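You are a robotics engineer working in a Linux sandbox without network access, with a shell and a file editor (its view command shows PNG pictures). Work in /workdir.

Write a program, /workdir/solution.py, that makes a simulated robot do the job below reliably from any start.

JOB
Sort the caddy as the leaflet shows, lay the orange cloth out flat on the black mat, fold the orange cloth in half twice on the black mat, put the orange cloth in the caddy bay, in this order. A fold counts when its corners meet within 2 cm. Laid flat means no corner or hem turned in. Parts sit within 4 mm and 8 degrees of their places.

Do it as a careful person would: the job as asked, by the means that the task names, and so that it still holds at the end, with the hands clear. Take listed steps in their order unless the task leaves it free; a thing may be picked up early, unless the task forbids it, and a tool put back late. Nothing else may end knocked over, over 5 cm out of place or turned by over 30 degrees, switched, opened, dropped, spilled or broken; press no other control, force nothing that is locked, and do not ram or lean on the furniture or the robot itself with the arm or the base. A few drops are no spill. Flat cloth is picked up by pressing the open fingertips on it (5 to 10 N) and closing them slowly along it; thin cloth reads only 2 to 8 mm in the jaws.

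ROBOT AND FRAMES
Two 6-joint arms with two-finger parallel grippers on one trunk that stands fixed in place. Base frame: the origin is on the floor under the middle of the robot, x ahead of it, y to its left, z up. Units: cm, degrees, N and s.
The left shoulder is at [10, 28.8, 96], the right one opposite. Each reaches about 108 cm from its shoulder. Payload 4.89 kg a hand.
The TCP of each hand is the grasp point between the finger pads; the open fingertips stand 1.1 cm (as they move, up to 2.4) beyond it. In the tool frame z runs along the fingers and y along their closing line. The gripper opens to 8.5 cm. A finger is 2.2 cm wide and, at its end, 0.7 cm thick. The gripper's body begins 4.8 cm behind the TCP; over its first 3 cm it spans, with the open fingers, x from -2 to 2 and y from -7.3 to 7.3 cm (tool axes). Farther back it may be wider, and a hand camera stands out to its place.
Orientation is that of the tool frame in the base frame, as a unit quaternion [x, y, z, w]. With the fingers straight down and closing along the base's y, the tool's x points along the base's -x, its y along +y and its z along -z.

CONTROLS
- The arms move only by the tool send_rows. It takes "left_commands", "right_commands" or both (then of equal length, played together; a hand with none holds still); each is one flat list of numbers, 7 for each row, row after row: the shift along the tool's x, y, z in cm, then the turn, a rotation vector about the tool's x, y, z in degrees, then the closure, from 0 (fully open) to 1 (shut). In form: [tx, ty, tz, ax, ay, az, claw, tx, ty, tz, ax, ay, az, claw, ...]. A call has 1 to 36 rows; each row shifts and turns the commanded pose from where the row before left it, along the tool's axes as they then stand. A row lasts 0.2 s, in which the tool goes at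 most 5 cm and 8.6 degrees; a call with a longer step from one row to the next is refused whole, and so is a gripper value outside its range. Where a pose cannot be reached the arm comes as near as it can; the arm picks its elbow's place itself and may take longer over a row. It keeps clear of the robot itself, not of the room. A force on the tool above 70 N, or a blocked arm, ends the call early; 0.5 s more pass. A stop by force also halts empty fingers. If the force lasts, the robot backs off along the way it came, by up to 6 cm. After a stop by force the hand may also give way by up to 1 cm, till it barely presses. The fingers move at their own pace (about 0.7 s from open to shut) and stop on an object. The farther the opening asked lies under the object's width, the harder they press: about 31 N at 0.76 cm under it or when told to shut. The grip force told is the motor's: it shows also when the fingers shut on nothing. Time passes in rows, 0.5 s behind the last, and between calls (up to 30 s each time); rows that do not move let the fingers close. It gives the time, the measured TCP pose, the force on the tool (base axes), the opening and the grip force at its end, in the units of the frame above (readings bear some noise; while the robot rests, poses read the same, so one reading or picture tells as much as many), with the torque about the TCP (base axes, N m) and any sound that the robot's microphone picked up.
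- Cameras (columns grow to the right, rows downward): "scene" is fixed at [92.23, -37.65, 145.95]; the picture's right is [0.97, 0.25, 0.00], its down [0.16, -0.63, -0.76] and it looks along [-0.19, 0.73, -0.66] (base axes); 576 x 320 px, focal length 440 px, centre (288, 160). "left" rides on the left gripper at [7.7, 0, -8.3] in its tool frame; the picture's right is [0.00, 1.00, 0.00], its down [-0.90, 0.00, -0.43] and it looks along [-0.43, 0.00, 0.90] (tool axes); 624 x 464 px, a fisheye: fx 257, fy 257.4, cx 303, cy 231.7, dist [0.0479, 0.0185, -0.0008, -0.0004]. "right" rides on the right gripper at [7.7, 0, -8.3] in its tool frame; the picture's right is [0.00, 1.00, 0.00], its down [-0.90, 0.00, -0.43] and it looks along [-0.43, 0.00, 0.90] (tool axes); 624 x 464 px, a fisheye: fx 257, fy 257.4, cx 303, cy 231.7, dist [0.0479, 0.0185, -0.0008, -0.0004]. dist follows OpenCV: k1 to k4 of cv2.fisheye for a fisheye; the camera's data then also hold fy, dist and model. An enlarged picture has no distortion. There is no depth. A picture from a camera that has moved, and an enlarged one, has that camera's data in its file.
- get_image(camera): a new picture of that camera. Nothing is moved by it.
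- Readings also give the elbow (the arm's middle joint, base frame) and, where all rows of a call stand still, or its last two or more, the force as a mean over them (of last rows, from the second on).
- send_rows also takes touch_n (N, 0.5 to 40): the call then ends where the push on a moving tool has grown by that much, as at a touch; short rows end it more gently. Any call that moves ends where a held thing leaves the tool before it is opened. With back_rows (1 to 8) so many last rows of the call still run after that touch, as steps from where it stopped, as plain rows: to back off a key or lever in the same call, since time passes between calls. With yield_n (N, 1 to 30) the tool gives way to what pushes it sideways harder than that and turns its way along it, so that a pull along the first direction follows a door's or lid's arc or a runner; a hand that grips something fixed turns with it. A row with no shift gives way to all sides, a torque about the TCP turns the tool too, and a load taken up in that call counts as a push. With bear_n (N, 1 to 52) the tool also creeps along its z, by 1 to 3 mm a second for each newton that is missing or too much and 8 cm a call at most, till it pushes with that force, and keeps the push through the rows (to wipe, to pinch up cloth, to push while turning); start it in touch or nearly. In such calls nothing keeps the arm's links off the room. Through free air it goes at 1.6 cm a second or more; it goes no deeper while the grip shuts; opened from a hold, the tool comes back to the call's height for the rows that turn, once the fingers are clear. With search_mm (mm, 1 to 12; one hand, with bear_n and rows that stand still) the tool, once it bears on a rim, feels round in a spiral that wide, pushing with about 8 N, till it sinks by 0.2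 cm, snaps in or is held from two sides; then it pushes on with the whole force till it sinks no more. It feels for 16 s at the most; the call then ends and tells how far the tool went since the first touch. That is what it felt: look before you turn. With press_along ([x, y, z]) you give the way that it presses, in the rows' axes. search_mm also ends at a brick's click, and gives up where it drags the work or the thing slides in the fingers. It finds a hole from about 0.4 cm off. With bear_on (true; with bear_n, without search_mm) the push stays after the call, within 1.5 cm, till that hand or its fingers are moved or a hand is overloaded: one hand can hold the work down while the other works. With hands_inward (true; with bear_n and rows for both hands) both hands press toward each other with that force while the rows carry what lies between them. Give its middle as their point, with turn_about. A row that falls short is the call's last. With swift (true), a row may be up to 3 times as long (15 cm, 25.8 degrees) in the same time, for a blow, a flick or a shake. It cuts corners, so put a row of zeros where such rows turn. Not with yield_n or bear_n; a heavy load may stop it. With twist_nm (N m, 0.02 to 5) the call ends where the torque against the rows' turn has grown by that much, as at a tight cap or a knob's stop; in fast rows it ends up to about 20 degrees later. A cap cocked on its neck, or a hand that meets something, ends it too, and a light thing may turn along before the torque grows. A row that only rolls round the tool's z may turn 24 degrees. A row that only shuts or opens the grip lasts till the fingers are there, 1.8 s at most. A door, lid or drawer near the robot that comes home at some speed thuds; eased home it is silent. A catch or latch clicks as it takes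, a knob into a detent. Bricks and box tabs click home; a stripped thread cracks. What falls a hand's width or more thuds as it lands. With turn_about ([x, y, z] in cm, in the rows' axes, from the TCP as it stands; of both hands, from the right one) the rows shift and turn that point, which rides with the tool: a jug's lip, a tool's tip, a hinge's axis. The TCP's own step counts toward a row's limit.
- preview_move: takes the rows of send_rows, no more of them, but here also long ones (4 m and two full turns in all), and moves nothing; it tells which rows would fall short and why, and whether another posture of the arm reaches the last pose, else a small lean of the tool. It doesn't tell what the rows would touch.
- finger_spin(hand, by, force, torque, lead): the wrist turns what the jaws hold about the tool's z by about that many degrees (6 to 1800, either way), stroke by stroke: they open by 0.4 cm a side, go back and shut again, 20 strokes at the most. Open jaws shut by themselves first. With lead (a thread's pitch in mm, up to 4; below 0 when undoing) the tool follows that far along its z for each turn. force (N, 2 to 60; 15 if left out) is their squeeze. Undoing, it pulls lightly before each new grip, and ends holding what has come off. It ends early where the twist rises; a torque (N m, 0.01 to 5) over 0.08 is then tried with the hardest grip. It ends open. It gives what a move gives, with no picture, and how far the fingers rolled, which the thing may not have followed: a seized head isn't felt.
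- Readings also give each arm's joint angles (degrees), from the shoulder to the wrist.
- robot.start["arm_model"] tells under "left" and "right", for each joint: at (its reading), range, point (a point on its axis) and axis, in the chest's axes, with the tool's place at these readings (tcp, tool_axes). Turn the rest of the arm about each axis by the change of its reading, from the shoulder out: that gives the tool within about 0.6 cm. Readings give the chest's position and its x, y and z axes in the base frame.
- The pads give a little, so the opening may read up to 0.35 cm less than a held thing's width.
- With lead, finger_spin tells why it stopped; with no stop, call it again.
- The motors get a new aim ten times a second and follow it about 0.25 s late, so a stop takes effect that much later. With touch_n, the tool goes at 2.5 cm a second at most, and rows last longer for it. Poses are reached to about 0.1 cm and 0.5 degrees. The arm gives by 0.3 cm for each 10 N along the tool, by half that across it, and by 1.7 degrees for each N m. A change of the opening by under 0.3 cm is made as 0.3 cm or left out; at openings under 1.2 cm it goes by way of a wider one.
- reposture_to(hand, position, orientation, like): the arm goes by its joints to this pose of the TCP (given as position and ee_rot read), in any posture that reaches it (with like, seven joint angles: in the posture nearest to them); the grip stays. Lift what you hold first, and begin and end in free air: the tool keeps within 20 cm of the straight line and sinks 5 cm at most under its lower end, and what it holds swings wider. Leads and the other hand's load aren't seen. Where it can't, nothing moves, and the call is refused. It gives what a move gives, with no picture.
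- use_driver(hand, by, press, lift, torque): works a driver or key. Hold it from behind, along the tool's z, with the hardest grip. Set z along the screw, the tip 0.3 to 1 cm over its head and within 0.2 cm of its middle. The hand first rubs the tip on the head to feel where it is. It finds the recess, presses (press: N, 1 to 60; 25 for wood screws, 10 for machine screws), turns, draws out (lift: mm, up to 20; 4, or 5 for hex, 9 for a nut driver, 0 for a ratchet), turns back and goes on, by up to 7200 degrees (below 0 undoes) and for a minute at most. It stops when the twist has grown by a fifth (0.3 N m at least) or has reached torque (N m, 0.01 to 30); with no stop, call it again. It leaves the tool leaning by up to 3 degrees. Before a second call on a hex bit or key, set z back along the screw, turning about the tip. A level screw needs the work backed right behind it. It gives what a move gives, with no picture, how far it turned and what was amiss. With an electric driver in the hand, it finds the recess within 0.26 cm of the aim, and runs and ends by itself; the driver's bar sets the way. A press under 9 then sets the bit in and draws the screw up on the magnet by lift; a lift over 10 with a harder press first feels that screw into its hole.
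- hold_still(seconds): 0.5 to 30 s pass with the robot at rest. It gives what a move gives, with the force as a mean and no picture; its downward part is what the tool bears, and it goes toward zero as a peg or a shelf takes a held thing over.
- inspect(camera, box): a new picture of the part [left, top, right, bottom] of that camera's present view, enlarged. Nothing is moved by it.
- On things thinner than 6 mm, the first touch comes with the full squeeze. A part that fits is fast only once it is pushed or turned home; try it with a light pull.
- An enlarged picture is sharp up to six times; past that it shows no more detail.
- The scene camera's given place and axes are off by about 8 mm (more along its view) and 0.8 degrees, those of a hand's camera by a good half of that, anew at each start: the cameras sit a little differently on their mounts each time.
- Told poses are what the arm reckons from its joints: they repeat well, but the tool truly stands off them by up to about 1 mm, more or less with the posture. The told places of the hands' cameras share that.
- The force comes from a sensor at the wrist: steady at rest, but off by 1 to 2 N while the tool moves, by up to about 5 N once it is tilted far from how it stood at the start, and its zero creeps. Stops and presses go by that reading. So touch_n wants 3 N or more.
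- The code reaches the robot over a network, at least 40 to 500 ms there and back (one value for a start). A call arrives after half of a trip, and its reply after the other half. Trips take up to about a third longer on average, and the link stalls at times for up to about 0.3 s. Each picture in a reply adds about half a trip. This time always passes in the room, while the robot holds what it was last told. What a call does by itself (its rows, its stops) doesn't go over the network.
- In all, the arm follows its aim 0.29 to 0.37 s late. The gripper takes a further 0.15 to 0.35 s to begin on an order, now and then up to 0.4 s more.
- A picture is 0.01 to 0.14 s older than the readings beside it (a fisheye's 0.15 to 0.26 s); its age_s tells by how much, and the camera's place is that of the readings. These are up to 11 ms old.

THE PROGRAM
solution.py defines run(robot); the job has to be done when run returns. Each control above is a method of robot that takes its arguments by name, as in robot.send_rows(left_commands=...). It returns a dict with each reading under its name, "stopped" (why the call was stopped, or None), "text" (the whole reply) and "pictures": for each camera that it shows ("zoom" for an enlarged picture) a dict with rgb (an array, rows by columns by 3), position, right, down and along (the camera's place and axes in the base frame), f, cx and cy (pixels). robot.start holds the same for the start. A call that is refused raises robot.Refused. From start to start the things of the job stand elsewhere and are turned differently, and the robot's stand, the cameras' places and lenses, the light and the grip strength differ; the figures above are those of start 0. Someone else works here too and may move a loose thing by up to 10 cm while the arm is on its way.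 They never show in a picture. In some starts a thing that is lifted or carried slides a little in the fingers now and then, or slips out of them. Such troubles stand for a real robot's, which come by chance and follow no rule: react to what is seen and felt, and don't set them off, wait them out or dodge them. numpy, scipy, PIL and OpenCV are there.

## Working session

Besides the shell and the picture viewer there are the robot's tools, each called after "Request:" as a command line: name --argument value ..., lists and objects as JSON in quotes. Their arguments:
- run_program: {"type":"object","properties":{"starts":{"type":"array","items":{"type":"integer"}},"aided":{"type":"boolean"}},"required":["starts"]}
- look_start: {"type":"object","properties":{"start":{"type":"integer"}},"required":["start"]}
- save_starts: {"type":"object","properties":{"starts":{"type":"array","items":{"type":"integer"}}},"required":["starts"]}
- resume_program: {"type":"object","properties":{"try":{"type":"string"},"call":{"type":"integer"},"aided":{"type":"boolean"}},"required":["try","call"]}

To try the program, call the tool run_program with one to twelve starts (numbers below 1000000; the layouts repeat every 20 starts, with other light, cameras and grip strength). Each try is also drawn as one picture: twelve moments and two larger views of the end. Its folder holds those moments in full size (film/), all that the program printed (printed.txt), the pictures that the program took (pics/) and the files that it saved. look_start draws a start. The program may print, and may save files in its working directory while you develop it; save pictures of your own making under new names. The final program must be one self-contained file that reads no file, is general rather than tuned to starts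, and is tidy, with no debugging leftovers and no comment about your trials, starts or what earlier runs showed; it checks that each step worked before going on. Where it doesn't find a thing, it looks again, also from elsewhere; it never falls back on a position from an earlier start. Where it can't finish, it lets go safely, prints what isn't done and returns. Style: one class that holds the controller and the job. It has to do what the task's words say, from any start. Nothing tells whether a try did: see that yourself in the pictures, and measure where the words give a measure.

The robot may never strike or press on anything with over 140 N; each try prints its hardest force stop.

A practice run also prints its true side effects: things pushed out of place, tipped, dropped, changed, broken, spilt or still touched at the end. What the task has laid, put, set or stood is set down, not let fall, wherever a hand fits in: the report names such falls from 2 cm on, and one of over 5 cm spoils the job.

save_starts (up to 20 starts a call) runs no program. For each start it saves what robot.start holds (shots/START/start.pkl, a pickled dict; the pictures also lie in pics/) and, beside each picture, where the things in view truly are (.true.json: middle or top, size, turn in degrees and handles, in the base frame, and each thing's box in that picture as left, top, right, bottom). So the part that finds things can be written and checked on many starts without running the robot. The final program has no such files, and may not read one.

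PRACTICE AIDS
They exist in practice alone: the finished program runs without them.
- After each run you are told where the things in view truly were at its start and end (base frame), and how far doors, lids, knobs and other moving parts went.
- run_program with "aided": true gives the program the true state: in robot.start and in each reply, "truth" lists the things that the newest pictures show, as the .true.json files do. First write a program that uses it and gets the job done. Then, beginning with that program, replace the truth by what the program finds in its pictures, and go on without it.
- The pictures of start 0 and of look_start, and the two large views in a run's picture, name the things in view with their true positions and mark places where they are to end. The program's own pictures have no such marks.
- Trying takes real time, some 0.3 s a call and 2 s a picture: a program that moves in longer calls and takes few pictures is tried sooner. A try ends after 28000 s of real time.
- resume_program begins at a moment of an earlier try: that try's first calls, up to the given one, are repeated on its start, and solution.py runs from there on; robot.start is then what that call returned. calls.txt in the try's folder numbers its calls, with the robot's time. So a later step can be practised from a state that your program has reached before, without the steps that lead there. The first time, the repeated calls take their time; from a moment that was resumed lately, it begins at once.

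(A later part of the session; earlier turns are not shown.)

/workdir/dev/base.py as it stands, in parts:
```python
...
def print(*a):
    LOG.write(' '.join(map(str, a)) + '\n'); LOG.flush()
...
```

View /workdir/v/m.png

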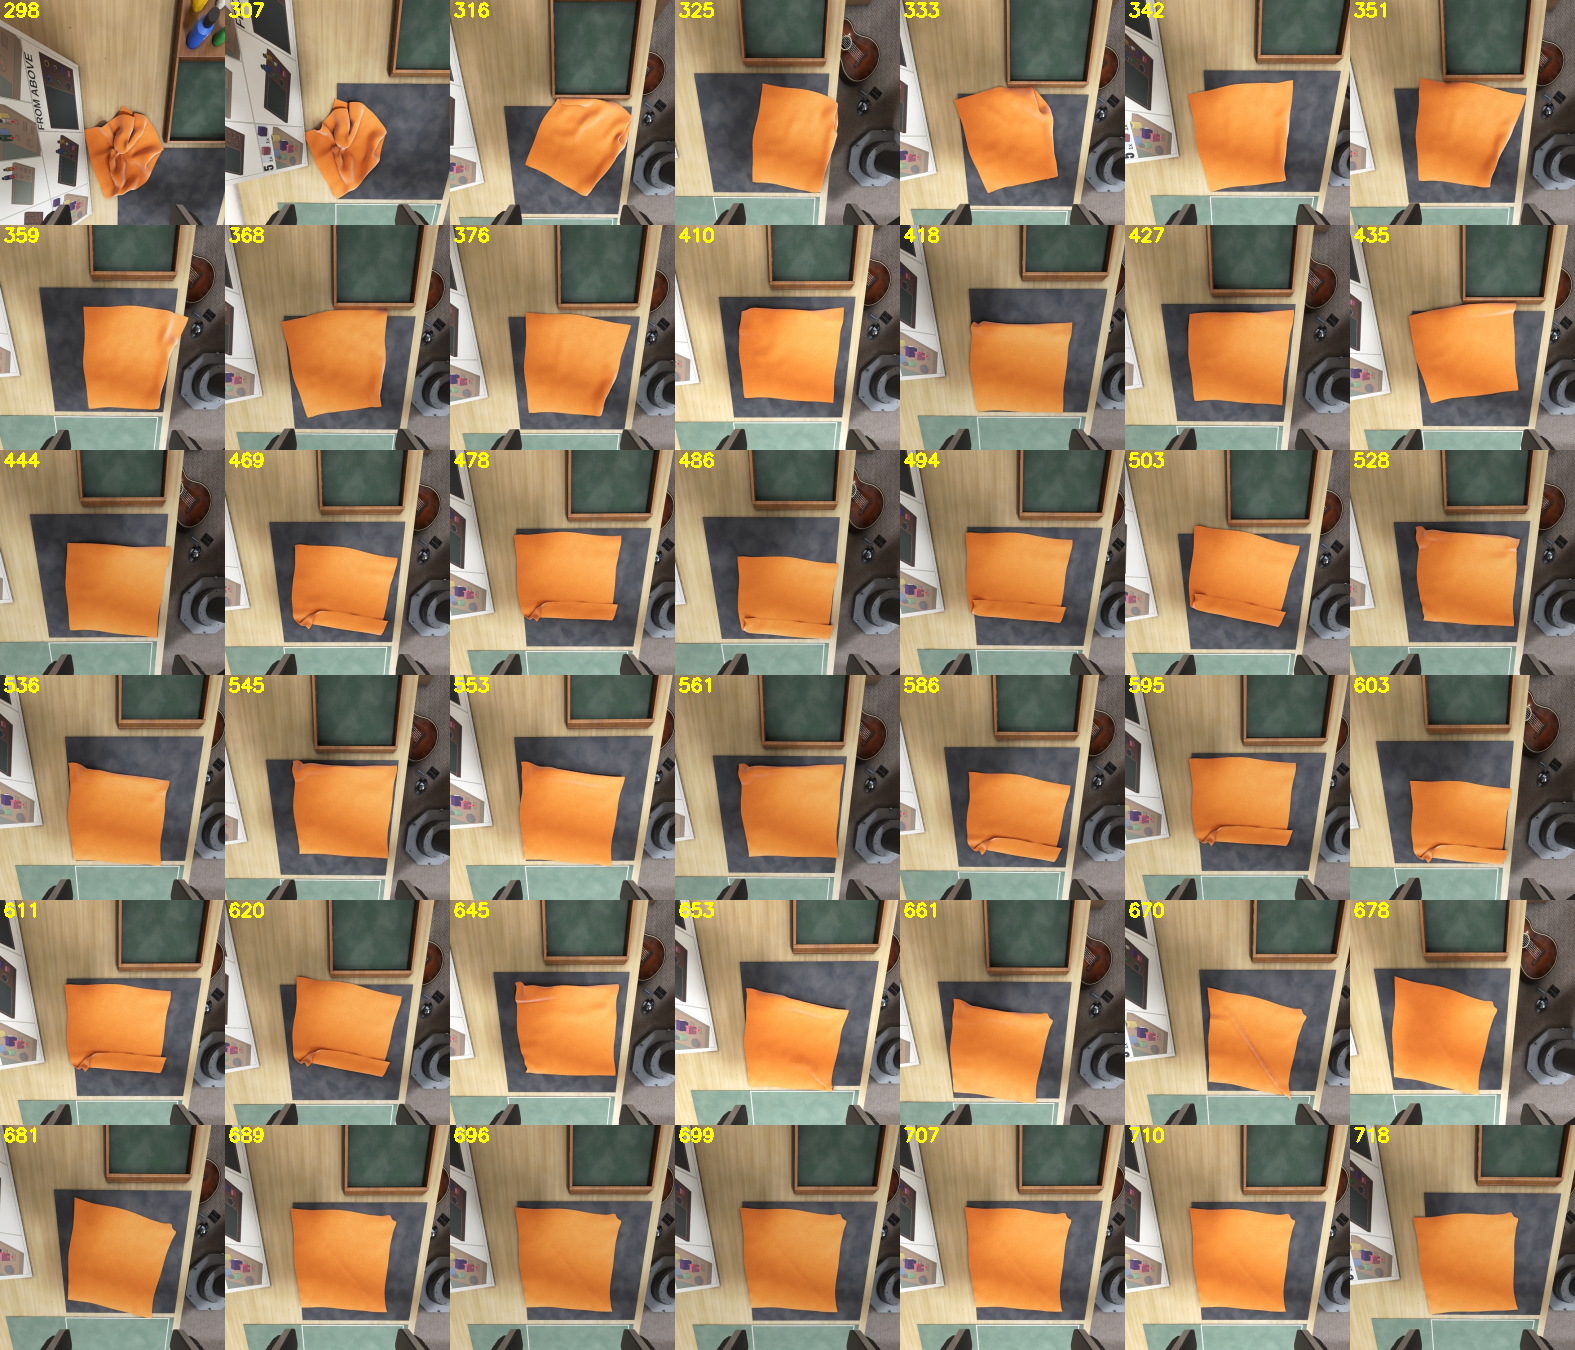

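```bash
cd /workdir && cat src/20_clothsee.py; cat src/00_head.py
```

```text
# ---------------------------------------------------------------- reading the cloth

def cloth_mask(rgb, on_mat, on_caddy):
    """The orange patch. Its sheen and shade count too, the more freely the less wood is about."""
    red, green, blue = cv2.split(cv2.blur(rgb, (3, 3)) + np.float32(4))
    glare = (red > 248) & (green > 1.65 * blue)
    vivid = (red > 2.5 * blue) & (red > 1.15 * green) & (green > 1.5 * blue) & (red > 90) | glare
    core = largest_patch(ndimage.binary_opening(vivid, iterations=3))
    light = red / np.median(red[core]) if core.any() else 0 * red
    tint = np.where(on_mat, 1.1, np.where(light > 0.97, 1.21, 1.32))
    pale = (red > 1.5 * blue) & (red > tint * green) & (light > 0.55) & ~on_caddy
    mask = ndimage.binary_opening(vivid & (light > 0.75) | pale)
    mask = ndimage.binary_propagation(core & mask, mask=mask)
    closed = cv2.morphologyEx(mask.astype(np.uint8), cv2.MORPH_CLOSE, np.ones((5, 5), np.uint8))
    return ndimage.binary_fill_holes(closed)


def fit_line(points):
    """A point on the line through the points, its direction from first to last, and their scatter."""
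    middle = points.mean(0)
    _, spread, ways = np.linalg.svd(points - middle, full_matrices=False)
    return middle, ways[0] * np.sign(ways[0] @ (points[-1] - points[0])), spread[1] / np.sqrt(len(points))


def read_cloth(view, centre, on_caddy):
    """The cloth's edge (anticlockwise, a point every 2 mm) and the corners on it, or None."""
    scale = 8
    rgb, places = plan(view, centre, 32, scale)
    mask = cloth_mask(rgb, outside(places, 0, 0, MAT_SIZE) < -0.3, on_caddy(places))
    if mask.sum() < 60 * scale ** 2:
        return None
    cells = max(cv2.findContours(mask.astype(np.uint8), cv2.RETR_EXTERNAL, cv2.CHAIN_APPROX_NONE)[0], key=len)
    cells = cells[::int(np.sign(cv2.contourArea(cells, oriented=True))), 0]
    ring = ndimage.gaussian_filter1d(places[cells[:, 1], cells[:, 0]], 1.2, axis=0, mode='wrap')
    walked = np.cumsum(span(ring - np.roll(ring, 1, 0)))
    edge = np.column_stack([np.interp(np.arange(0, walked[-1], 0.2), walked, line, period=walked[-1])
                            for line in ring.T])

    shade = np.log(rgb[..., 1:].sum(2) + 10.0)
    creases = np.abs(ndimage.gaussian_laplace(shade, 0.22 * scale)) * scale ** 2
    inner = ndimage.binary_erosion(mask, iterations=round(0.7 * scale))
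    ahead, behind = np.roll(edge, -8, 0) - edge, edge - np.roll(edge, 8, 0)
    turning = wrap(heading(ahead.T) - heading(behind.T))
    corners = []
    for index in np.flatnonzero((turning > 42) & (turning == ndimage.maximum_filter1d(turning, 15, mode='wrap'))):
        (a, into, first), (b, out, second) = (fit_line(edge.take(index + steps, 0, mode='wrap'))
                                              for steps in (np.arange(-17, -2), np.arange(3, 18)))
        angle = 180 - wrap(heading(out) - heading(into))
        if not 35 < angle < 140:
            continue
        place, inward = a + into * np.cross(b - a, out)[2] / np.cross(into, out)[2], unit(out - into)
        zone = inner & (span(places - place - 3.2 * inward) < 3.2)
        rough = np.sqrt(np.mean(creases[zone] ** 2)) if zone.any() else 2.0
        blunt = span(place - edge[index])
        flaw = rough + 4 * (first + second) + max(0, abs(angle - 88) - 12) / 30 + max(0, blunt - 0.35)
        corners.append(Corner(place if blunt < 0.7 else edge[index], inward, flaw))
    middle, sharpest = places[mask].mean(0), edge[turning.argmax()]
    return Cloth(edge, middle, mask.sum() / scale ** 2, corners or [Corner(sharpest, unit(middle - sharpest), 9)])


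def find_square(cloth):
    """The corners, anticlockwise from the near left one, if the cloth lies flat; else None."""
    corners = sorted((corner for corner in cloth.corners if corner.flaw < 1.1),
                     key=lambda corner: heading(corner.place - cloth.middle))
    if len(corners) != 4 or cloth.area < 0.96 * CLOTH_SIDE ** 2:
        return None
    places = np.array([corner.place for corner in corners])
    return corners if span(places - np.roll(places, 1, 0)).min() > CLOTH_SIDE - 1.0 else None


def find_curl(cloth):
    """The corner of an otherwise flat cloth that a curled tip makes blunt, or None."""
    def end(inward):
        depth = cloth.edge @ inward
        return cloth.edge[depth < depth.min() + 0.7]

    inward = max((spin(turn) @ fit_box(cloth).along for turn in range(45, 360, 90)), key=lambda way: len(end(way)))
    if cloth.area < 0.96 * CLOTH_SIDE ** 2 or not 16 < len(end(inward)) < 35:
        return None
    return Corner(level(end(inward).mean(0)), inward, 9)


def find_side_hem(cloth):
    """The near and the far corner of a whole hem that runs away from the robot, or None."""
    def flaw(pair):
        near, far = pair
        hem = far.place - near.place
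        return near.flaw + far.flaw + abs(span(hem) - CLOTH_SIDE) / 2 + 6 * (1 - unit(hem)[1])

    pairs = [pair for pair in itertools.permutations(cloth.corners, 2) if flaw(pair) < 2.5]
    return min(pairs, key=lambda pair: flaw(pair) + max(0, pair[0].place[1] + 12) / 5, default=None)


def press_spot(corner):
    return level(corner.place + PRESS_INSET * corner.inward)


def trail(corner, places):
    """The way that the cloth trails from each of the places, when drawn through them by a corner."""
    spot = press_spot(corner)
    tail, ways = spot + TRAIL * corner.inward, []
    for start, end in zip([spot, *places], places):
        for point in np.linspace(start, end, 12):
            tail = point + TRAIL * unit(tail - point)
        ways.append(unit(tail - end))
    return ways


def room_toward(corner, goal):
    """The place nearest to goal to which a corner can be drawn without the cloth leaving its room."""
    for place in np.linspace(goal, press_spot(corner), 30):
        behind = trail(corner, [place])[0]
        flank = min((spin(side) @ behind)[0] for side in (-45, 45))
        if place[0] - PRESS_INSET * behind[0] + CLOTH_SIDE * flank > ROOM_LEFT:
            break
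    return place


def shear(square):
    """How far the right hem of the flat cloth is sheared away from the robot, against the left one."""
    a, b, c, d = (corner.place for corner in square)
    return (span(c - a) - span(d - b)) / np.sqrt(2)


def is_centred(cloth, square):
    """Whether the flat cloth lies wholly on the mat and where it can be folded."""
    strokes = SQUARE - [press_spot(corner) for corner in square]
    return span(strokes).max() < 2.6 and outside(cloth.edge, 0, 0, MAT_SIZE).max() < -0.2


def fit_box(cloth):
    """The rectangle that a folded cloth fills, and how far its edge strays out of or into it."""
    yaw = wrap(cv2.minAreaRect(cloth.edge[:, :2].astype(np.float32))[2], 90)
    offsets = ((cloth.edge - cloth.middle) @ spin(yaw))[:, :2]
    half = np.abs(offsets).max(0)
    midway = np.abs(offsets) < 0.7 * half
    sides = np.array([[np.median(offsets[(sign * offsets[:, k] > 0) & midway[:, 1 - k], k]) for k in (0, 1)]
                      for sign in (-1, 1)])
    middle, size = level(cloth.middle) + spin(yaw) @ np.r_[sides.mean(0), 0], sides[1] - sides[0]
    return Box(middle, spin(yaw) @ Y, *size, np.abs(outside(cloth.edge, middle, yaw, size)).max())


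def is_folded(cloth, length, slack=1.0):
    """Whether the cloth is a neat rectangle, half a side wide and of this length."""
    box = fit_box(cloth)
    return max(abs(box.width - CLOTH_SIDE / 2) / 1.1, abs(box.length - length) / 1.2, box.bulge / 2) < slack


def box_corner(cloth, box, side, end):
    """The point of the cloth's edge that reaches farthest into one corner of its box."""
    return cloth.edge[(cloth.edge @ (side * np.cross(box.along, Z) + end * box.along)).argmax()]
"""Sorts the care-kit caddy, then lays out, folds and stows the orange cloth.

Once the black mat is found, all places are in the mat's frame: the origin in the middle
of its top, x to the right along the table's edge, y away from the robot, z up. Lengths
are in cm and angles in degrees.
"""
import itertools
from collections import namedtuple
from functools import partial

import cv2
import numpy as np
from scipy import ndimage, optimize
from scipy.spatial.transform import Rotation

X, Y, Z = np.eye(3)
HANDS = ('left', 'right')
FULL_OPENING = 8.53
STEPS = ('sort the caddy', 'lay the cloth flat', 'fold the cloth twice', 'put the cloth in the bay')

MAT_SIZE = (33.0, 35.0)
BAY_SIZE = (18.8, 18.8)
BAY_FLOOR = 0.5
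CADDY_TOP = 2.4
BLOCK_LENGTH = 12.0
HOLE_DEPTH = 2.0
HOLE_PLAY = 0.2
CADDY_WALL = 0.7
TABLE_TOP = -0.2
CLOTH_SIDE = 27.7

# From above, a toppled part's colour runs longer than this. It is stood up again at a free place on the mat.
LYING_LENGTH = 3.8
RIGHTING = np.array([9, -10, 0])
# A corner of the cloth is pressed this far inside its tip, and the cloth trails this far behind.
PRESS_INSET = 1.8
TRAIL = 24.0
# Where the pressed spots go: a long sweep onto the mat, the far ends of the room for smoothing,
# and their places when the cloth lies square on the mat with its near hem in the right arm's reach.
SWEEP = np.array([[14, 11, 0], [-2, 11, 0], [-11, 7, 0], [-14, -2, 0], [-12.6, -13.6, 0]])
STATIONS = np.array([[-15.3, -16.3, 0], [14, -16.3, 0], [14, 17, 0], [-15.3, 17, 0]])
SQUARE = np.array([[-12.6, -13.8, 0], [12.6, -13.8, 0], [12.6, 11.4, 0], [-12.6, 11.4, 0]])
# Trailing corners are kept to the right of this, lest they catch on the neighbouring mat.
ROOM_LEFT = -16.2

View = namedtuple('View', 'rgb origin axes focal centre dist')
Cloth = namedtuple('Cloth', 'edge middle area corners')
Box = namedtuple('Box', 'middle along width length bulge')
Corner = namedtuple('Corner', 'place inward flaw')
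# size: (diameter,) or (length, width); rim: the height at which that outline shows from above;
# lid: from above it shows only a dull lid, and the colour given is the lid's.
Part = namedtuple('Part', 'name size height rim hue saturation brightness lid', defaults=[False])

# In the leaflet's order. The leaflet gives each part the hole of its own shape.
PARTS = (
    Part('yellow bottle', (2.7,), 7.8, 5.5, (36, 62), (0.68, 1.0), 70),
    Part('blue bottle', (3.2,), 8.8, 6.3, (205, 240), (0.42, 1.0), 50),
    Part('white bottle', (1.9,), 5.8, 3.8, (0, 360), (0.0, 0.24), 125),
    Part('green bottle', (2.3,), 6.8, 4.5, (95, 150), (0.42, 1.0), 45),
    Part('red pot', (3.8,), 3.6, 3.5, (0, 360), (0.0, 0.26), 20, lid=True),
    Part('pink eraser', (3.0, 1.5), 4.0, 3.8, (320, 358), (0.2, 0.55), 110),
    Part('purple eraser', (3.6, 1.8), 4.0, 3.8, (255, 300), (0.35, 1.0), 55),
)
```

```bash
cd /workdir && sed -n '1,3p' runs/072_start79/calls.txt; grep -n "" runs/072_start79/calls.txt | sed -n '340,432p' | cut -c1-150; ls runs/072_start79 runs/072_start79/film; cat mk.sh; cat /tmp/run1.py; cat src/dbg.py
```

```text
1 2.1 s send_rows
2 2.3 s get_image
3 9.8 s send_rows
340:340 614.0 s send_rows
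341:341 616.4 s send_rows
342:342 619.6 s send_rows
343:343 621.1 s send_rows
344:344 628.7 s send_rows
345:345 629.6 s send_rows
346:346 630.8 s send_rows
347:347 631.7 s send_rows
348:348 638.5 s send_rows
349:349 645.0 s send_rows
350:350 646.2 s send_rows
351:351 647.5 s send_rows
352:352 651.6 s send_rows
353:353 653.0 s send_rows
354:354 654.7 s send_rows
355:355 656.0 s send_rows
356:356 658.8 s send_rows
357:357 659.7 s send_rows
358:358 661.2 s send_rows
359:359 665.4 s send_rows
360:360 669.3 s send_rows
361:361 670.2 s send_rows
362:362 670.4 s inspect
363:363 673.3 s send_rows
364:364 676.6 s send_rows
365:365 677.9 s send_rows
366:366 680.0 s send_rows
367:367 681.6 s send_rows
368:368 684.3 s send_rows
369:369 685.3 s send_rows
370:370 685.4 s inspect
371:371 688.6 s send_rows
372:372 691.8 s send_rows
373:373 693.1 s send_rows
374:374 695.5 s send_rows
375:375 697.0 s send_rows
376:376 700.0 s send_rows
377:377 700.9 s send_rows
378:378 701.0 s inspect
379:379 706.6 s send_rows
380:380 709.7 s send_rows
381:381 711.1 s send_rows
382:382 713.2 s send_rows
383:383 714.7 s send_rows
384:384 719.7 s send_rows
385:385 720.6 s send_rows
386:386 720.8 s inspect
387:387 725.7 s send_rows
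388:388 728.9 s send_rows
389:389 730.2 s send_rows
390:390 733.0 s send_rows
391:391 734.5 s send_rows
392:392 739.9 s send_rows
393:393 740.8 s send_rows
394:394 740.9 s inspect
395:395 745.1 s send_rows
396:396 749.8 s send_rows
397:397 752.9 s send_rows
398:398 756.1 s send_rows
399:399 757.7 s send_rows
400:400 765.6 s send_rows
401:401 766.6 s send_rows
402:402 767.7 s send_rows
403:403 768.6 s send_rows
404:404 776.0 s send_rows
405:405 782.8 s send_rows
406:406 784.0 s send_rows
407:407 785.4 s send_rows
408:408 789.5 s send_rows
409:409 790.9 s send_rows
410:410 792.6 s send_rows
411:411 794.0 s send_rows
412:412 796.7 s send_rows
413:413 797.6 s send_rows
414:414 799.1 s send_rows
415:415 804.1 s send_rows
416:416 808.0 s send_rows
417:417 809.0 s send_rows
418:418 809.1 s inspect
419:419 815.1 s send_rows
420:420 818.3 s send_rows
421:421 819.6 s send_rows
422:422 821.8 s send_rows
423:423 823.3 s send_rows
424:424 828.5 s send_rows
425:425 829.4 s send_rows
426:426 829.6 s inspect
427:427 835.8 s send_rows
428:428 839.0 s send_rows
429:429 840.3 s send_rows
430:430 842.9 s send_rows
431:431 844.4 s send_rows
432:432 849.8 s send_rows
runs/072_start79:
calls.txt
film
film.png
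pics
printed.txt
solution.py

runs/072_start79/film:
00_0s.png
01_47s.png
02_82s.png
03_136s.png
04_201s.png
05_320s.png
06_450s.png
07_665s.png
08_783s.png
09_978s.png
10_1149s.png
11_1368s.png
cat /workdir/src/[0-9]*.py /workdir/src/dbg.py $1 > /workdir/solution.py; python3 -m py_compile /workdir/solution.py; date


def run(robot):
    spy = _Spy(robot); j = Job(spy); spy.job = j
    try:
        j.run()
    except Exception:
        log(_tb.format_exc()[-600:])


import pickle as _pk, time as _tm, traceback as _tb
_LOG = open('log.txt', 'w')
def log(*a):
    _LOG.write(' '.join(str(np.round(x, 2).tolist()) if isinstance(x, (np.ndarray, np.floating, float)) else str(x) for x in a) + '\n'); _LOG.flush()


class _Spy:
    def __init__(s, r):
        s._r = r; s.start = r.start; s.n = 0; s.calls = 0; s.truth = None; s.job = None; s.Refused = r.Refused
    def __getattr__(s, name):
        f = getattr(s._r, name)
        def call(**k):
            r = f(**k); s.calls += 1
            if name in ('inspect', 'get_image'):
                s.truth = r.get('truth'); s.n += 1
                p = r['pictures']['zoom' if name == 'inspect' else k['camera']]
                j = s.job
                _pk.dump(dict(pic=p, truth=s.truth, cam=k['camera'], frame=(j.origin, j.axes), err=j.mount_error, gains=j.gains,
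                              state={a: b for a, b in j.state.items() if a not in ('pictures', 'arm_model')}), open('p%03d.pkl' % s.n, 'wb'))
                log('  #%d pic p%03d' % (s.calls, s.n), k['camera'])
            elif r.get('stopped') and 'as much as was asked' not in r['stopped']:
                log('  #%d STOP' % s.calls, r['stopped'][:70])
            return r
        return call


def truth(j, names=None):
    T = j.robot.truth
    for t in (T.get('things', []) if isinstance(T, dict) else T or []):
        if 'tilt' in t and (names is None or t['name'].split()[0] in names):
            log('     true', t['name'].split()[0], j.local(t['centre']), t['yaw'], t['tilt'])
        if t['name'] == 'orange cloth' and names and 'cloth' in names:
            log('     true cloth', j.local(t['own_corners']).round(1), t['lies_open'], round(t['top_z'] - 74.2, 1))


VAR = {}


def restore(robot, d, p):
    spy = _Spy(robot); spy.start = _pk.load(open('/workdir/shots/%d/start.pkl' % (int(d.split('start')[1]) % 20), 'rb'))
    j = Job(spy); spy.job = j; D = _pk.load(open('/workdir/runs/%s/%s.pkl' % (d, p), 'rb'))
    j.origin, j.axes = D['frame']; j.mount_error = D['err']; j.gains = D['gains']
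    j.state = robot.start if 'left_position' in robot.start else D['state']
    j.asked = {hand: j.opening(hand) for hand in HANDS}
    j.table_edge = -20.0; j.bay = np.array([28, -6, 2.4]); j.bay_yaw = 0.0
    return j


def scene(j, point, radius):
    pixels = project(j.to_view(j.robot.start['pictures']['scene']), point + outline((2 * radius, 2 * radius))[0])
    low = np.clip(pixels.min(0), 0, [536, 280]); high = np.clip(pixels.max(0), low + 40, [576, 320])
    j.robot.inspect(camera='scene', box=[int(v) for v in (*low, *high)])
```

```bash
cd /workdir && cat > /tmp/mq.py <<'E'
import sys,cv2,numpy as np
d=sys.argv[1]; cols,W=map(int,sys.argv[2:4]); ims=[]
for n in sys.argv[4:]:
    im=cv2.imread('%s/pics/%s_zoom.png'%(d,n)); h=im.shape[0]; im=im[int(.2*h):int(.92*h),int(.2*h):int(.92*h)]
    im=cv2.resize(im,(W,W),interpolation=cv2.INTER_AREA); cv2.putText(im,n,(3,16),0,0.6,(0,255,255),2); ims.append(im)
ims+=[np.zeros((W,W,3),np.uint8)]*(-len(ims)%cols)
cv2.imwrite('/workdir/v/m.png',np.vstack([np.hstack(ims[i:i+cols]) for i in range(0,len(ims),cols)]))
E
python3 /tmp/mq.py runs/072_start79 4 400 376 410 427 444 469 503 528 561 586 620 645 710
```

```text
(no output)
```

View /workdir/v/m.png

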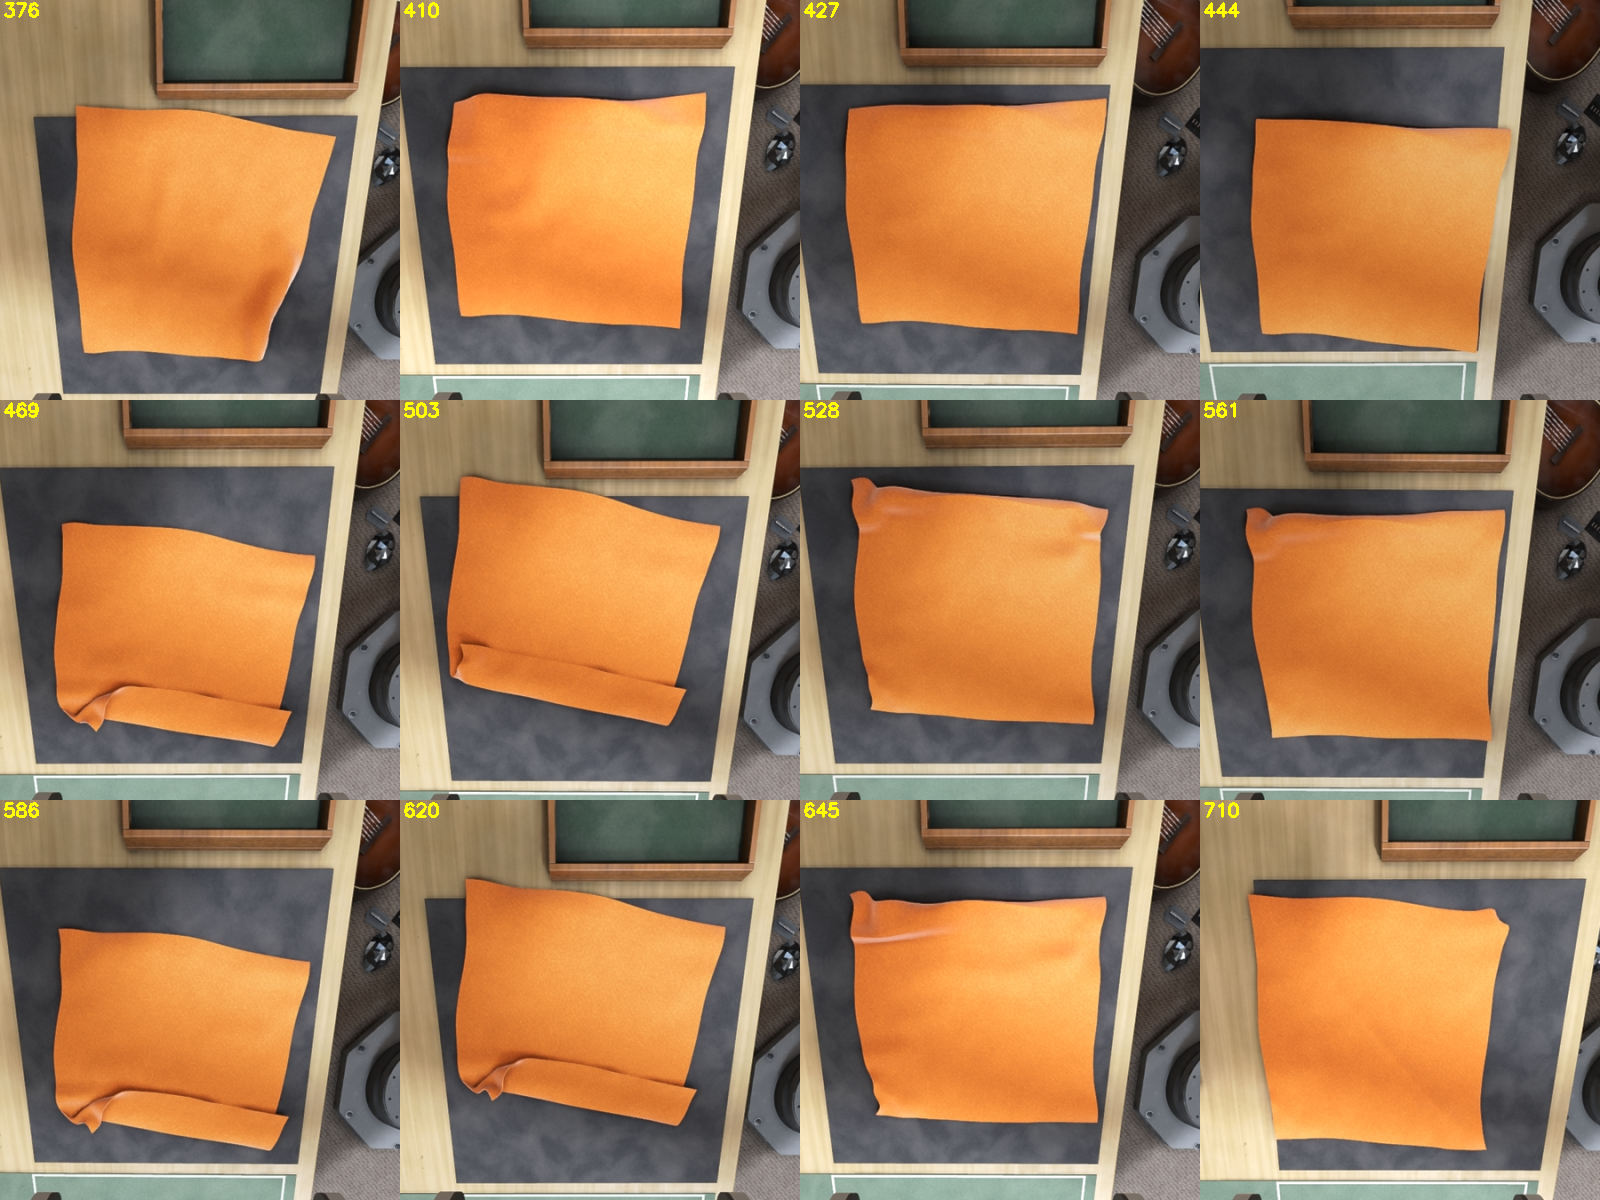

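```bash
cd /workdir && python3 -c "
import cv2
im=cv2.imread('runs/072_start79/film/08_783s.png'); print(im.shape)
h,w=im.shape[:2]
cv2.imwrite('v/m.png',cv2.resize(im[int(.05*h):int(.75*h),int(.3*w):int(.75*w)],None,fx=4,fy=4,interpolation=cv2.INTER_CUBIC))"; cat src/30_ctrl.py; grep -l "^hang" runs/0[3-7]*/log.txt | wc -l; grep -A6 "^hang" runs/0[4-7]*/log.txt | grep -E "hang|area" | cut -c1-190 | tail -70
```

```text
(400, 640, 3)


class Job:
    """The robot's controller and the job that it does."""

    def __init__(self, robot):
        self.robot = robot
        self.state = robot.start
        self.arms = robot.start['arm_model']
        self.origin, self.axes = np.zeros(3), np.eye(3)
        self.asked = {hand: self.opening(hand) for hand in HANDS}
        self.mount_error = np.zeros(6)
        self.gains = np.ones(3)
        position, axes = self.pose()
        eye = self.to_view(robot.start['pictures']['left'])
        self.eye = eye._replace(origin=(eye.origin - position) @ axes, axes=axes.T @ eye.axes)
        self.table_edge = None
        self.bay = None
        self.bay_yaw = None
        self.rough_holes = {}
        self.holes = {}
        self.places = {}
        self.cloth_place = None
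        self.open_end = Y
        self.steps_done = 0

    # ------------------------------------------------------------ readings

    def local(self, point):
        return (np.asarray(point, float) - self.origin) @ self.axes

    def pose(self, hand='left'):
        axes = Rotation.from_quat(self.state[hand + '_ee_rot']).as_matrix()
        return self.local(self.state[hand + '_position']), self.axes.T @ axes

    def opening(self, hand='left'):
        return self.state[hand + '_opening']

    def joints(self, hand, position, axes):
        """Joint angles that reach a pose with the elbow still bent, or None."""
        arm = self.arms[hand]
        used = np.linalg.norm(arm['axis'], axis=1) > 0.5
        rest, limits, points, pivots = (np.array(arm[key])[used] for key in ('at', 'range', 'point', 'axis'))
        chest = np.array(self.state['chest axes']) @ self.axes
        position, axes = chest @ (position - self.local(self.state['chest position'])), chest @ axes
        angles = rest.copy()
        for _ in range(40):
            turns = Rotation.from_rotvec(unit(pivots) * (angles - rest)[:, None], degrees=True).as_matrix()
            turn, shift, lines = np.eye(3), np.zeros(3), []
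            for step, point, pivot in zip(turns, points, pivots):
                lines.append((turn @ point + shift, turn @ pivot))
                turn, shift = turn @ step, shift + turn @ (point - step @ point)
            tcp = turn @ arm['tcp'] + shift
            twist = Rotation.from_matrix(axes @ np.array(arm['tool_axes']) @ turn.T).as_rotvec()
            miss = np.r_[position - tcp, 20 * twist]
            if np.linalg.norm(miss) < 0.05:
                angles[-1] = wrap(angles[-1])
                free = np.minimum(angles - limits[:, 0], limits[:, 1] - angles)
                return angles if free.min() > 5 and free[2] > 14 else None
            anchors, ways = np.moveaxis(lines, 1, 0)
            jacobian = np.vstack([np.cross(ways, tcp - anchors).T, 20 * ways.T])
            change = np.degrees(jacobian.T @ np.linalg.solve(jacobian @ jacobian.T + np.eye(6), miss))
            angles += change * min(1, 20 / np.abs(change).max())
        return None

    def can_follow(self, *poses):
        """Whether the left arm reaches all the poses without its wrist having to unwind between them."""
        postures = [self.joints('left', *pose) for pose in poses]
        return all(angles is not None for angles in postures) and np.ptp(postures, axis=0)[-1] < 150

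    # ------------------------------------------------------------ motion

    def send(self, rows, **options):
        """Plays rows {hand: [(shift, turn, opening)]}; False if they were stopped."""
        for first in range(0, max(map(len, rows.values())), 36):
            commands = {
                hand + '_commands': [
                    float(number) for shift, turn, opening in listed[first:first + 36]
                    for number in (*shift, *turn, np.clip(1 - opening / FULL_OPENING, 0, 1))]
                for hand, listed in rows.items()}
            self.state = self.robot.send_rows(**commands, **options)
            if self.state['stopped']:
                return False
        return True

    def move_hands(self, ways, step=4.0, turn=7.5, **options):
        """Takes hands together through ways {hand: [(position, axes[, opening])]} of one length."""
        poses = {hand: self.pose(hand) for hand in ways}
        rows = {hand: [] for hand in ways}
        for goals in zip(*ways.values()):
            legs = [(goal[0] - poses[hand][0],
                     Rotation.from_matrix(poses[hand][1].T @ goal[1]).as_rotvec(degrees=True))
                    for hand, goal in zip(ways, goals)]
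            count = 1 + int(max(max(np.linalg.norm(shift) / step, np.linalg.norm(twist) / turn)
                                for shift, twist in legs))
            for hand, goal, (shift, twist) in zip(ways, goals, legs):
                if len(goal) > 2:
                    self.asked[hand] = goal[2]
                axes = poses[hand][1]
                for _ in range(count):
                    rows[hand].append((shift @ axes / count, twist / count, self.asked[hand]))
                    axes = axes @ Rotation.from_rotvec(twist / count, degrees=True).as_matrix()
                poses[hand] = goal[:2]
        return self.send(rows, **options)

    def move(self, *way, hand='left', **options):
        return self.move_hands({hand: way}, **options)

    def shift(self, by, hands=('left',), **options):
        return self.move_hands({hand: [(self.pose(hand)[0] + by, self.pose(hand)[1])] for hand in hands},
                               **options)

    def grip(self, *openings, hands=('left',), **options):
        """Steps the fingers through the openings while the arms stand still."""
        self.asked.update(dict.fromkeys(hands, openings[-1]))
        return self.send({hand: [(0 * Z, 0 * Z, opening) for opening in openings] for hand in hands},
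                         **options)

    def touch_down(self, depth, hand='left', force=3.0):
        """Lowers a hand by depth at most; True if it met something."""
        return not self.shift(-depth * Z, [hand], step=0.3, touch_n=force)

    def set_down(self, hand='left'):
        """Lowers what the shut fingers hold, if anything, till it rests."""
        if self.asked[hand] == 0:
            self.grip(0, hands=[hand])
            if self.opening(hand) > 0.12:
                self.touch_down(self.pose(hand)[0][2] - 2, hand)

    def back_off(self, hand='left'):
        """Draws a hand back along its fingers and lifts it."""
        position, axes = self.pose(hand)
        position = position - 5 * axes[:, 2]
        self.move((position, axes), (position + 10 * Z, axes), hand=hand, step=1.5)

    def miss(self, position, hand='left'):
        return np.linalg.norm(self.pose(hand)[0] - position)

    def travel(self, position, axes, opening=None, hand='left', height=13.0):
        """Goes to a pose by way of a safe height, rolling the wrist the way round that is free."""
        angles = self.joints(hand, position, axes)
        if angles is None:
            raise RuntimeError('a place is out of reach')
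        upward = Z - Y / 4 * (hand == 'right')
        opening = self.asked[hand] if opening is None else opening
        for _ in range(3):
            here, held = self.pose(hand)
            start, end = (point + max(0, height - point[2]) * upward for point in (here, position))
            way = [(start, held)] if start[2] > here[2] + 0.5 else []
            roll = angles[-1] - self.state[hand + '_joint angles'][-1]
            if abs(roll) > 120:
                sense = np.dot(self.arms[hand]['axis'][-1], self.arms[hand]['tool_axes'][2])
                way.append(((start + end) / 2, held @ spin(sense * roll / 2), opening))
            self.move(*way, (end, axes, opening), (position, axes), hand=hand)
            if np.linalg.norm(self.state[hand + '_contact_force']) > 20:
                raise RuntimeError('a hand met something on its way')
            if 0.8 <= self.miss(position, hand) < 3:
                self.move((position, axes), hand=hand, step=1.5)
            if self.miss(position, hand) < 0.8:
                return
            log('travel missed', position, self.pose(hand)[0], self.state['stopped'])
        raise RuntimeError('an arm did not reach its place')

    def park(self):
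        """Takes the right hand back beside the trunk, clear of the left arm."""
        axes = self.axes.T @ attitude(20)
        self.travel(self.local([48, -22, 100]), axes, hand='right', height=self.local([0, 0, 90])[2])

    # ------------------------------------------------------------ cameras

    def to_view(self, picture, error=np.zeros(6)):
        axes = Rotation.from_matrix(np.column_stack([picture[key] for key in ('right', 'down', 'along')]))
        view = View(picture['rgb'], self.local(picture['position']), self.axes.T @ axes.as_matrix(),
                    np.array([picture['f'], picture.get('fy', picture['f'])]),
                    np.array([picture['cx'], picture['cy']]),
                    picture['dist'] if picture.get('model') == 'fisheye' else None)
        return remount(view, error)

    def look(self, point, radius):
        """An enlarged view from the left camera of the level square round point."""
        position, axes = self.pose()
        whole = self.eye._replace(origin=position + axes @ self.eye.origin, axes=axes @ self.eye.axes)
        pixels = project(whole, point + outline((2 * radius, 2 * radius))[0])
        limit = np.array(whole.rgb.shape[1::-1])
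        low = np.clip(pixels.min(0), 0, limit - 40)
        high = np.clip(pixels.max(0), low + 40, limit)
        picture = self.robot.inspect(camera='left', box=[int(v) for v in (*low, *high)])['pictures']['zoom']
        view = self.to_view(picture, self.mount_error)
        return view._replace(rgb=np.clip(view.rgb * self.gains, 0, 255).astype(np.uint8))

    def look_down(self, point, height, radius, yaw=180.0, pitch=-26):
        """Puts the left camera at a height straight over point and looks at it."""
        for pitch, back in ((pitch, 0), (-18, 0), (-26, 0), (-33, 0), (-33, 3), (-33, 6), (-33, 10)):
            axes = attitude(yaw, pitch)
            position = level(point) + height * Z - axes @ remount(self.eye, self.mount_error).origin - back * X
            if self.joints('left', position, axes) is not None:
                break
        self.travel(position, axes, FULL_OPENING)
        self.grip(FULL_OPENING)
        return self.look(point, radius)
10
runs/043_start34/log.txt:hang [9.0, -12.36, 0.15] [11.32, 15.08, 0.15] 1.0
runs/043_start34/log.txt-     cloth area 0.8 [1.92, -2.69, 0.15] corners [12.1, -14.9]:2.5 [13.4, 12.2]:1.7 [-10.7, 8.3]:0.3 [-8.7, -19.0]:0.3 t 673.6 wall 4744
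runs/043_start39/log.txt:hang [-3.97, -21.64, 0.15] [8.61, 4.16, 0.15] 1.0
runs/043_start39/log.txt-     cloth area 0.42 [7.32, -1.35, 0.15] corners [2.1, -16.2]:0.4 [13.4, -15.3]:0.8 [12.4, 13.3]:0.9 [0.6, 11.8]:0.6 t 913.6 wall 5271
runs/043_start39/log.txt:hang [-15.6, -19.83, 0.15] [-8.23, 7.36, 0.15] -1.0
runs/043_start39/log.txt-     cloth area 0.43 [-7.64, -2.8, 0.15] corners [-2.1, -15.8]:0.4 [-3.0, 11.6]:2.0 [-11.6, 12.2]:0.8 [-15.3, -15.6]:0.5 t 1106.5 wall 5883
runs/043_start39/log.txt:hang [15.63, -17.1, 0.15] [5.2, 9.85, 0.15] 1.0
runs/043_start39/log.txt-     cloth area 0.52 [9.75, -1.22, 0.15] corners [16.7, -14.9]:0.5 [16.0, 13.0]:0.8 [2.4, 11.4]:1.1 [3.6, -16.1]:0.6 t 1380.6 wall 6560
runs/043_start39/log.txt:hang [-0.28, -12.03, 0.15] [-3.64, 15.79, 0.15] 1.0
runs/043_start39/log.txt-     cloth area 0.47 [8.52, -1.59, 0.15] corners [15.9, -14.7]:0.6 [14.0, 13.3]:1.0 [2.4, 12.0]:0.9 [2.5, -16.0]:0.5 t 1568.0 wall 7006
runs/043_start39/log.txt:hang [14.22, -14.55, 0.15] [7.43, 13.33, 0.15] 1.0
runs/043_start39/log.txt-     cloth area 0.36 [8.88, -0.5, 0.15] corners [10.7, -15.3]:2.9 [15.9, 12.5]:2.0 [13.3, 13.2]:4.0 [6.7, 13.4]:1.5 [2.2, -14.8]:0.9 t 1751.4 wall 7443
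runs/064_start54/log.txt:hang [-14.69, -16.19, 0.15] [-4.66, 10.19, 0.15] -1.0
runs/064_start54/log.txt-     cloth area 0.98 [-1.08, -0.21, 0.15] corners [-14.7, -14.8]:0.3 [11.0, -14.1]:1.1 [12.1, 13.7]:0.4 [-14.4, 13.3]:0.4 t 579.0 wall 8969
runs/065_start54/log.txt:hang [-14.11, -16.46, 0.15] [-5.13, 10.35, 0.15] -1.0
runs/065_start54/log.txt-     cloth area 0.88 [-1.25, 0.25, 0.15] corners [-12.4, -14.8]:1.0 [11.4, 13.3]:0.5 [-14.3, 12.7]:0.3 t 704.6 wall 9671
runs/067_start54/log.txt:hang [-14.55, -16.78, 0.15] [-14.63, 11.51, 0.15] -1.0
runs/067_start54/log.txt-     cloth area 0.98 [-4.01, 2.13, 0.15] corners [7.6, 17.4]:0.3 [-18.0, 13.9]:1.3 [-18.7, 11.4]:3.5 [-16.6, -14.0]:0.8 t 667.8 wall 664
runs/068_start54/log.txt:hang [-14.68, -16.16, 0.15] [-4.66, 10.14, 0.15] -1.0
runs/068_start54/log.txt-     cloth area 0.91 [-1.01, -1.32, 0.15] corners [11.1, 12.8]:0.4 [-13.2, 10.3]:3.1 [-12.0, -17.0]:2.2 t 579.2 wall 1450
runs/068_start54/log.txt:hang [13.06, -16.72, 0.15] [7.88, 16.35, 0.15] 1.0
runs/068_start54/log.txt-     cloth area 0.39 [9.11, -2.36, 0.15] corners [15.5, -16.9]:3.0 [15.1, 9.7]:1.8 [12.9, 13.8]:0.4 [6.5, 10.7]:1.4 [-1.1, -3.7]:1.0 [10.6, -20.6]:5.1 t 664.5 wall 1
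runs/068_start54/log.txt:hang [-14.57, -17.48, 0.15] [-6.05, 1.25, 0.15] -1.0
runs/068_start54/log.txt-  File "solution.py", line 1149, in hang_out
runs/069_start68/log.txt:hang [-3.94, -22.28, 0.15] [8.38, 3.9, 0.15] 1.0
runs/069_start68/log.txt-     cloth area 0.46 [6.89, -1.27, 0.15] corners [11.4, -15.8]:0.5 [15.1, 12.3]:0.4 [1.2, 12.2]:0.5 [-1.0, -15.6]:0.5 t 760.5 wall 3658
runs/069_start68/log.txt:hang [-3.53, -20.42, 0.15] [5.11, 7.13, 0.15] 1.0
runs/069_start68/log.txt-     cloth area 0.45 [6.38, -2.01, 0.15] corners [12.8, -15.1]:0.4 [12.0, 13.1]:3.2 [1.3, 12.5]:0.4 [-0.4, -15.7]:0.4 t 964.8 wall 4253
runs/069_start68/log.txt:hang [1.8, -20.81, 0.15] [-2.87, 7.18, 0.15] -1.0
runs/069_start68/log.txt-     cloth area 0.9 [-3.73, -0.04, 0.15] corners [-14.0, -14.2]:1.6 [9.3, -14.2]:0.4 [7.4, 14.3]:0.3 [-18.5, 12.7]:1.2 t 1100.3 wall 4676
```

View /workdir/v/m.png

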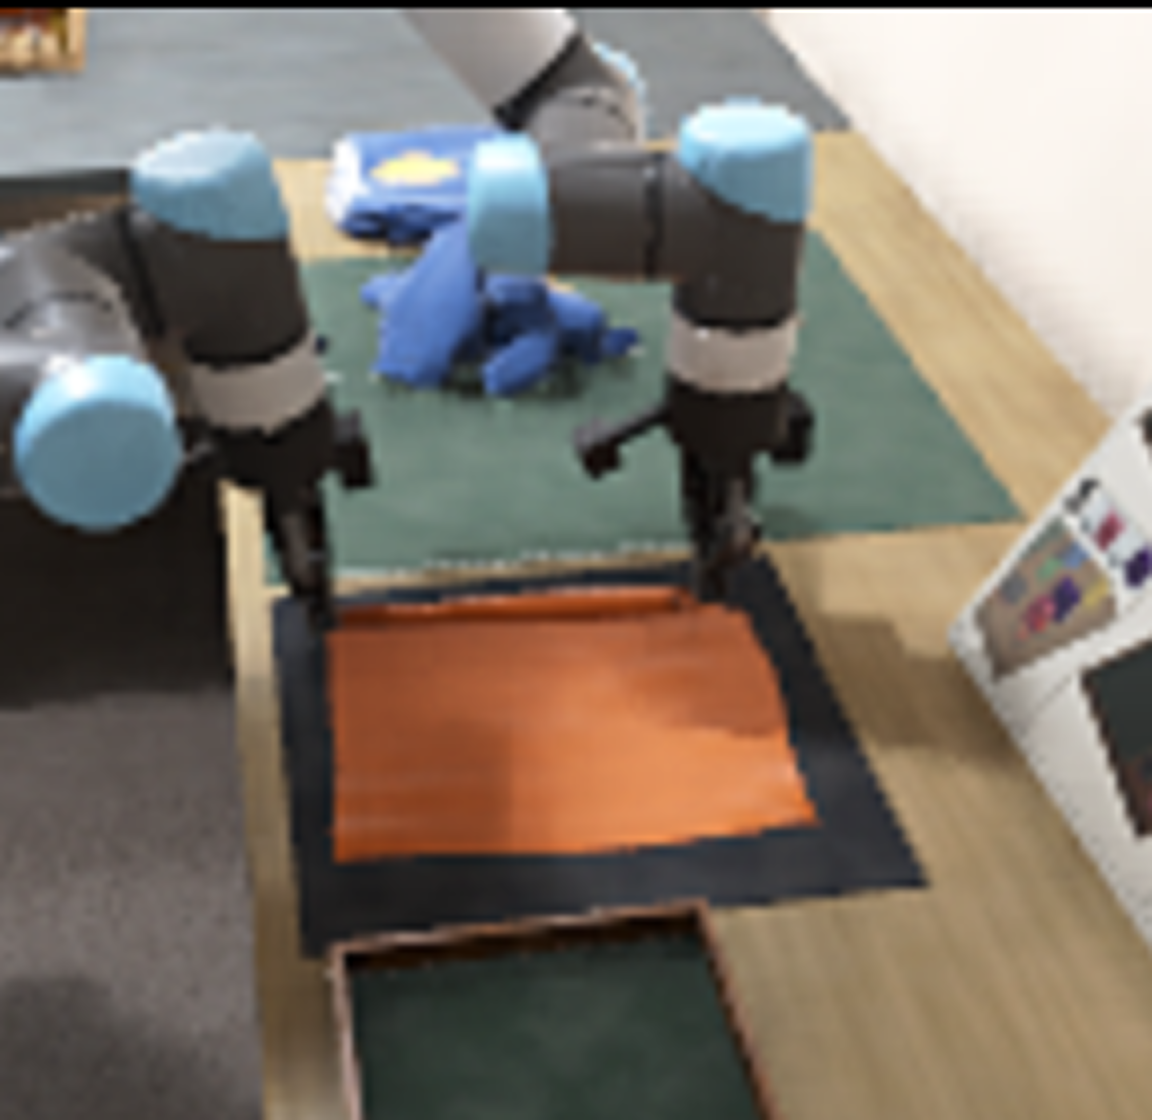

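```bash
cd /workdir; cat src/40_survey.py; grep -n "mount_error\s*=" src/*.py; grep -n "gains\s*=" src/*.py; cat runs/072_start79/pics/006_zoom.json; sed -n '1,20p;318,332p' runs/072_start79/calls.txt; ls runs/069_start62/*.pkl | head -3; ls /tmp/run*.py /tmp/res*.py 2>/dev/null
```

```text
    # ------------------------------------------------------------ survey

    def set_frame(self, middle, yaw):
        self.origin = self.origin + self.axes @ middle
        self.axes = self.axes @ spin(yaw)

    def spot_mat(self):
        """Sets a rough frame from whichever camera shows the mat; its size tells its height."""
        square = (np.mean(MAT_SIZE),) * 2
        for camera in ('scene', 'left', 'right'):
            view = self.to_view(self.robot.get_image(camera=camera)['pictures'][camera])
            middle, yaw, score = max(
                (match_outline(view, np.array([60, 0, height]), square, 70, 1, range(0, 90, 9), is_black, 0.05)
                 for height in range(58, 92, 4)), key=lambda fit: fit[2])
            if score > 0.5:
                ahead = heading(middle) - 90
                return self.set_frame(middle, ahead + wrap(yaw - ahead, 90))
        raise RuntimeError('the black mat was not found')

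    def survey(self):
        """Finds the mat and the table's edge, and learns how the left camera sits and tints."""
        self.park()
        self.spot_mat()
        view = self.look_down(0 * Z, 40, 27, yaw=-80)
        middle, yaw, score = max(
            (match_outline(view, height * Z, MAT_SIZE, 9, 3, (-8, -4, 0, 4, 8), floor=0.05)
             for height in range(-7, 8)), key=lambda fit: fit[2])
        if score < 0.4:
            raise RuntimeError('the black mat was not found')
        self.set_frame(middle, yaw)
        views = []
        for yaw in (-85, 0, 90, 180):
            self.travel(27 * Z, attitude(yaw), FULL_OPENING)
            self.grip(FULL_OPENING)
            views.append(self.look(0 * Z, 20))
        views.append(self.look_down(-8 * Y, 25, 28, yaw=90))
        views.append(self.look_down(8 * X, 40, 32))
        self.mount_error, middle, yaw = fit_mat(views)
        views = [remount(view, self.mount_error) for view in views]
        views = [view._replace(origin=(view.origin - middle) @ spin(yaw), axes=spin(-yaw) @ view.axes)
                 for view in views]
        self.set_frame(middle, yaw)
        tint = np.median([plan(view, 0 * Z, 12, 2)[0].mean((0, 1)) for view in views], axis=0)
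        self.gains = tint.mean() / tint
        line = np.outer(np.linspace(-12, 12, 25), X) - (MAT_SIZE[1] / 2 + 6.5) * Y - 0.2 * Z
        found, clear = trace_edge(views[-2], line, np.tile(Y, (25, 1)), 6)
        if clear.sum() < 10:
            raise RuntimeError("the table's edge was not found")
        self.table_edge = np.median(found[clear, 1])
src/30_ctrl.py:12:        self.mount_error = np.zeros(6)
src/dbg.py:44:    j.origin, j.axes = D['frame']; j.mount_error = D['err']; j.gains = D['gains']
src/30_ctrl.py:13:        self.gains = np.ones(3)
src/40_survey.py:45:        self.gains = tint.mean() / tint
src/dbg.py:20:                _pk.dump(dict(pic=p, truth=s.truth, cam=k['camera'], frame=(j.origin, j.axes), err=j.mount_error, gains=j.gains,
src/dbg.py:44:    j.origin, j.axes = D['frame']; j.mount_error = D['err']; j.gains = D['gains']
{"position": [65.87, 45.48, 113.99], "right": [0.8238, -0.5668, 0.0023], "down": [-0.5668, -0.8238, -0.0105], "along": [0.0078, 0.0074, -1.0], "f": 371.0, "cx": 315.5, "cy": 307.4, "age_s": 0.178}1 2.1 s send_rows
2 2.3 s get_image
3 9.8 s send_rows
4 10.7 s send_rows
5 10.8 s inspect
6 16.0 s send_rows
7 17.0 s send_rows
8 17.1 s inspect
9 20.5 s send_rows
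10 21.5 s send_rows
11 21.6 s inspect
12 25.4 s send_rows
13 26.4 s send_rows
14 26.5 s inspect
15 30.2 s send_rows
16 31.1 s send_rows
17 31.2 s inspect
18 34.9 s send_rows
19 35.8 s send_rows
20 36.0 s inspect
318 561.0 s send_rows
319 563.7 s send_rows
320 565.2 s send_rows
321 570.0 s send_rows
322 570.9 s send_rows
323 571.0 s inspect
324 574.6 s send_rows
325 577.9 s send_rows
326 579.2 s send_rows
327 581.0 s send_rows
328 582.5 s send_rows
329 585.6 s send_rows
330 586.6 s send_rows
331 586.7 s inspect
332 590.9 s send_rows
runs/069_start62/p001.pkl
runs/069_start62/p002.pkl
runs/069_start62/p003.pkl
/tmp/run.py
/tmp/run1.py
/tmp/run2.py
/tmp/run3.py
/tmp/run4.py
/tmp/run5.py
/tmp/run54.py
/tmp/run6.py
/tmp/run7.py
/tmp/run8.py
/tmp/run9.py
/tmp/runH.py
/tmp/runS.py
```

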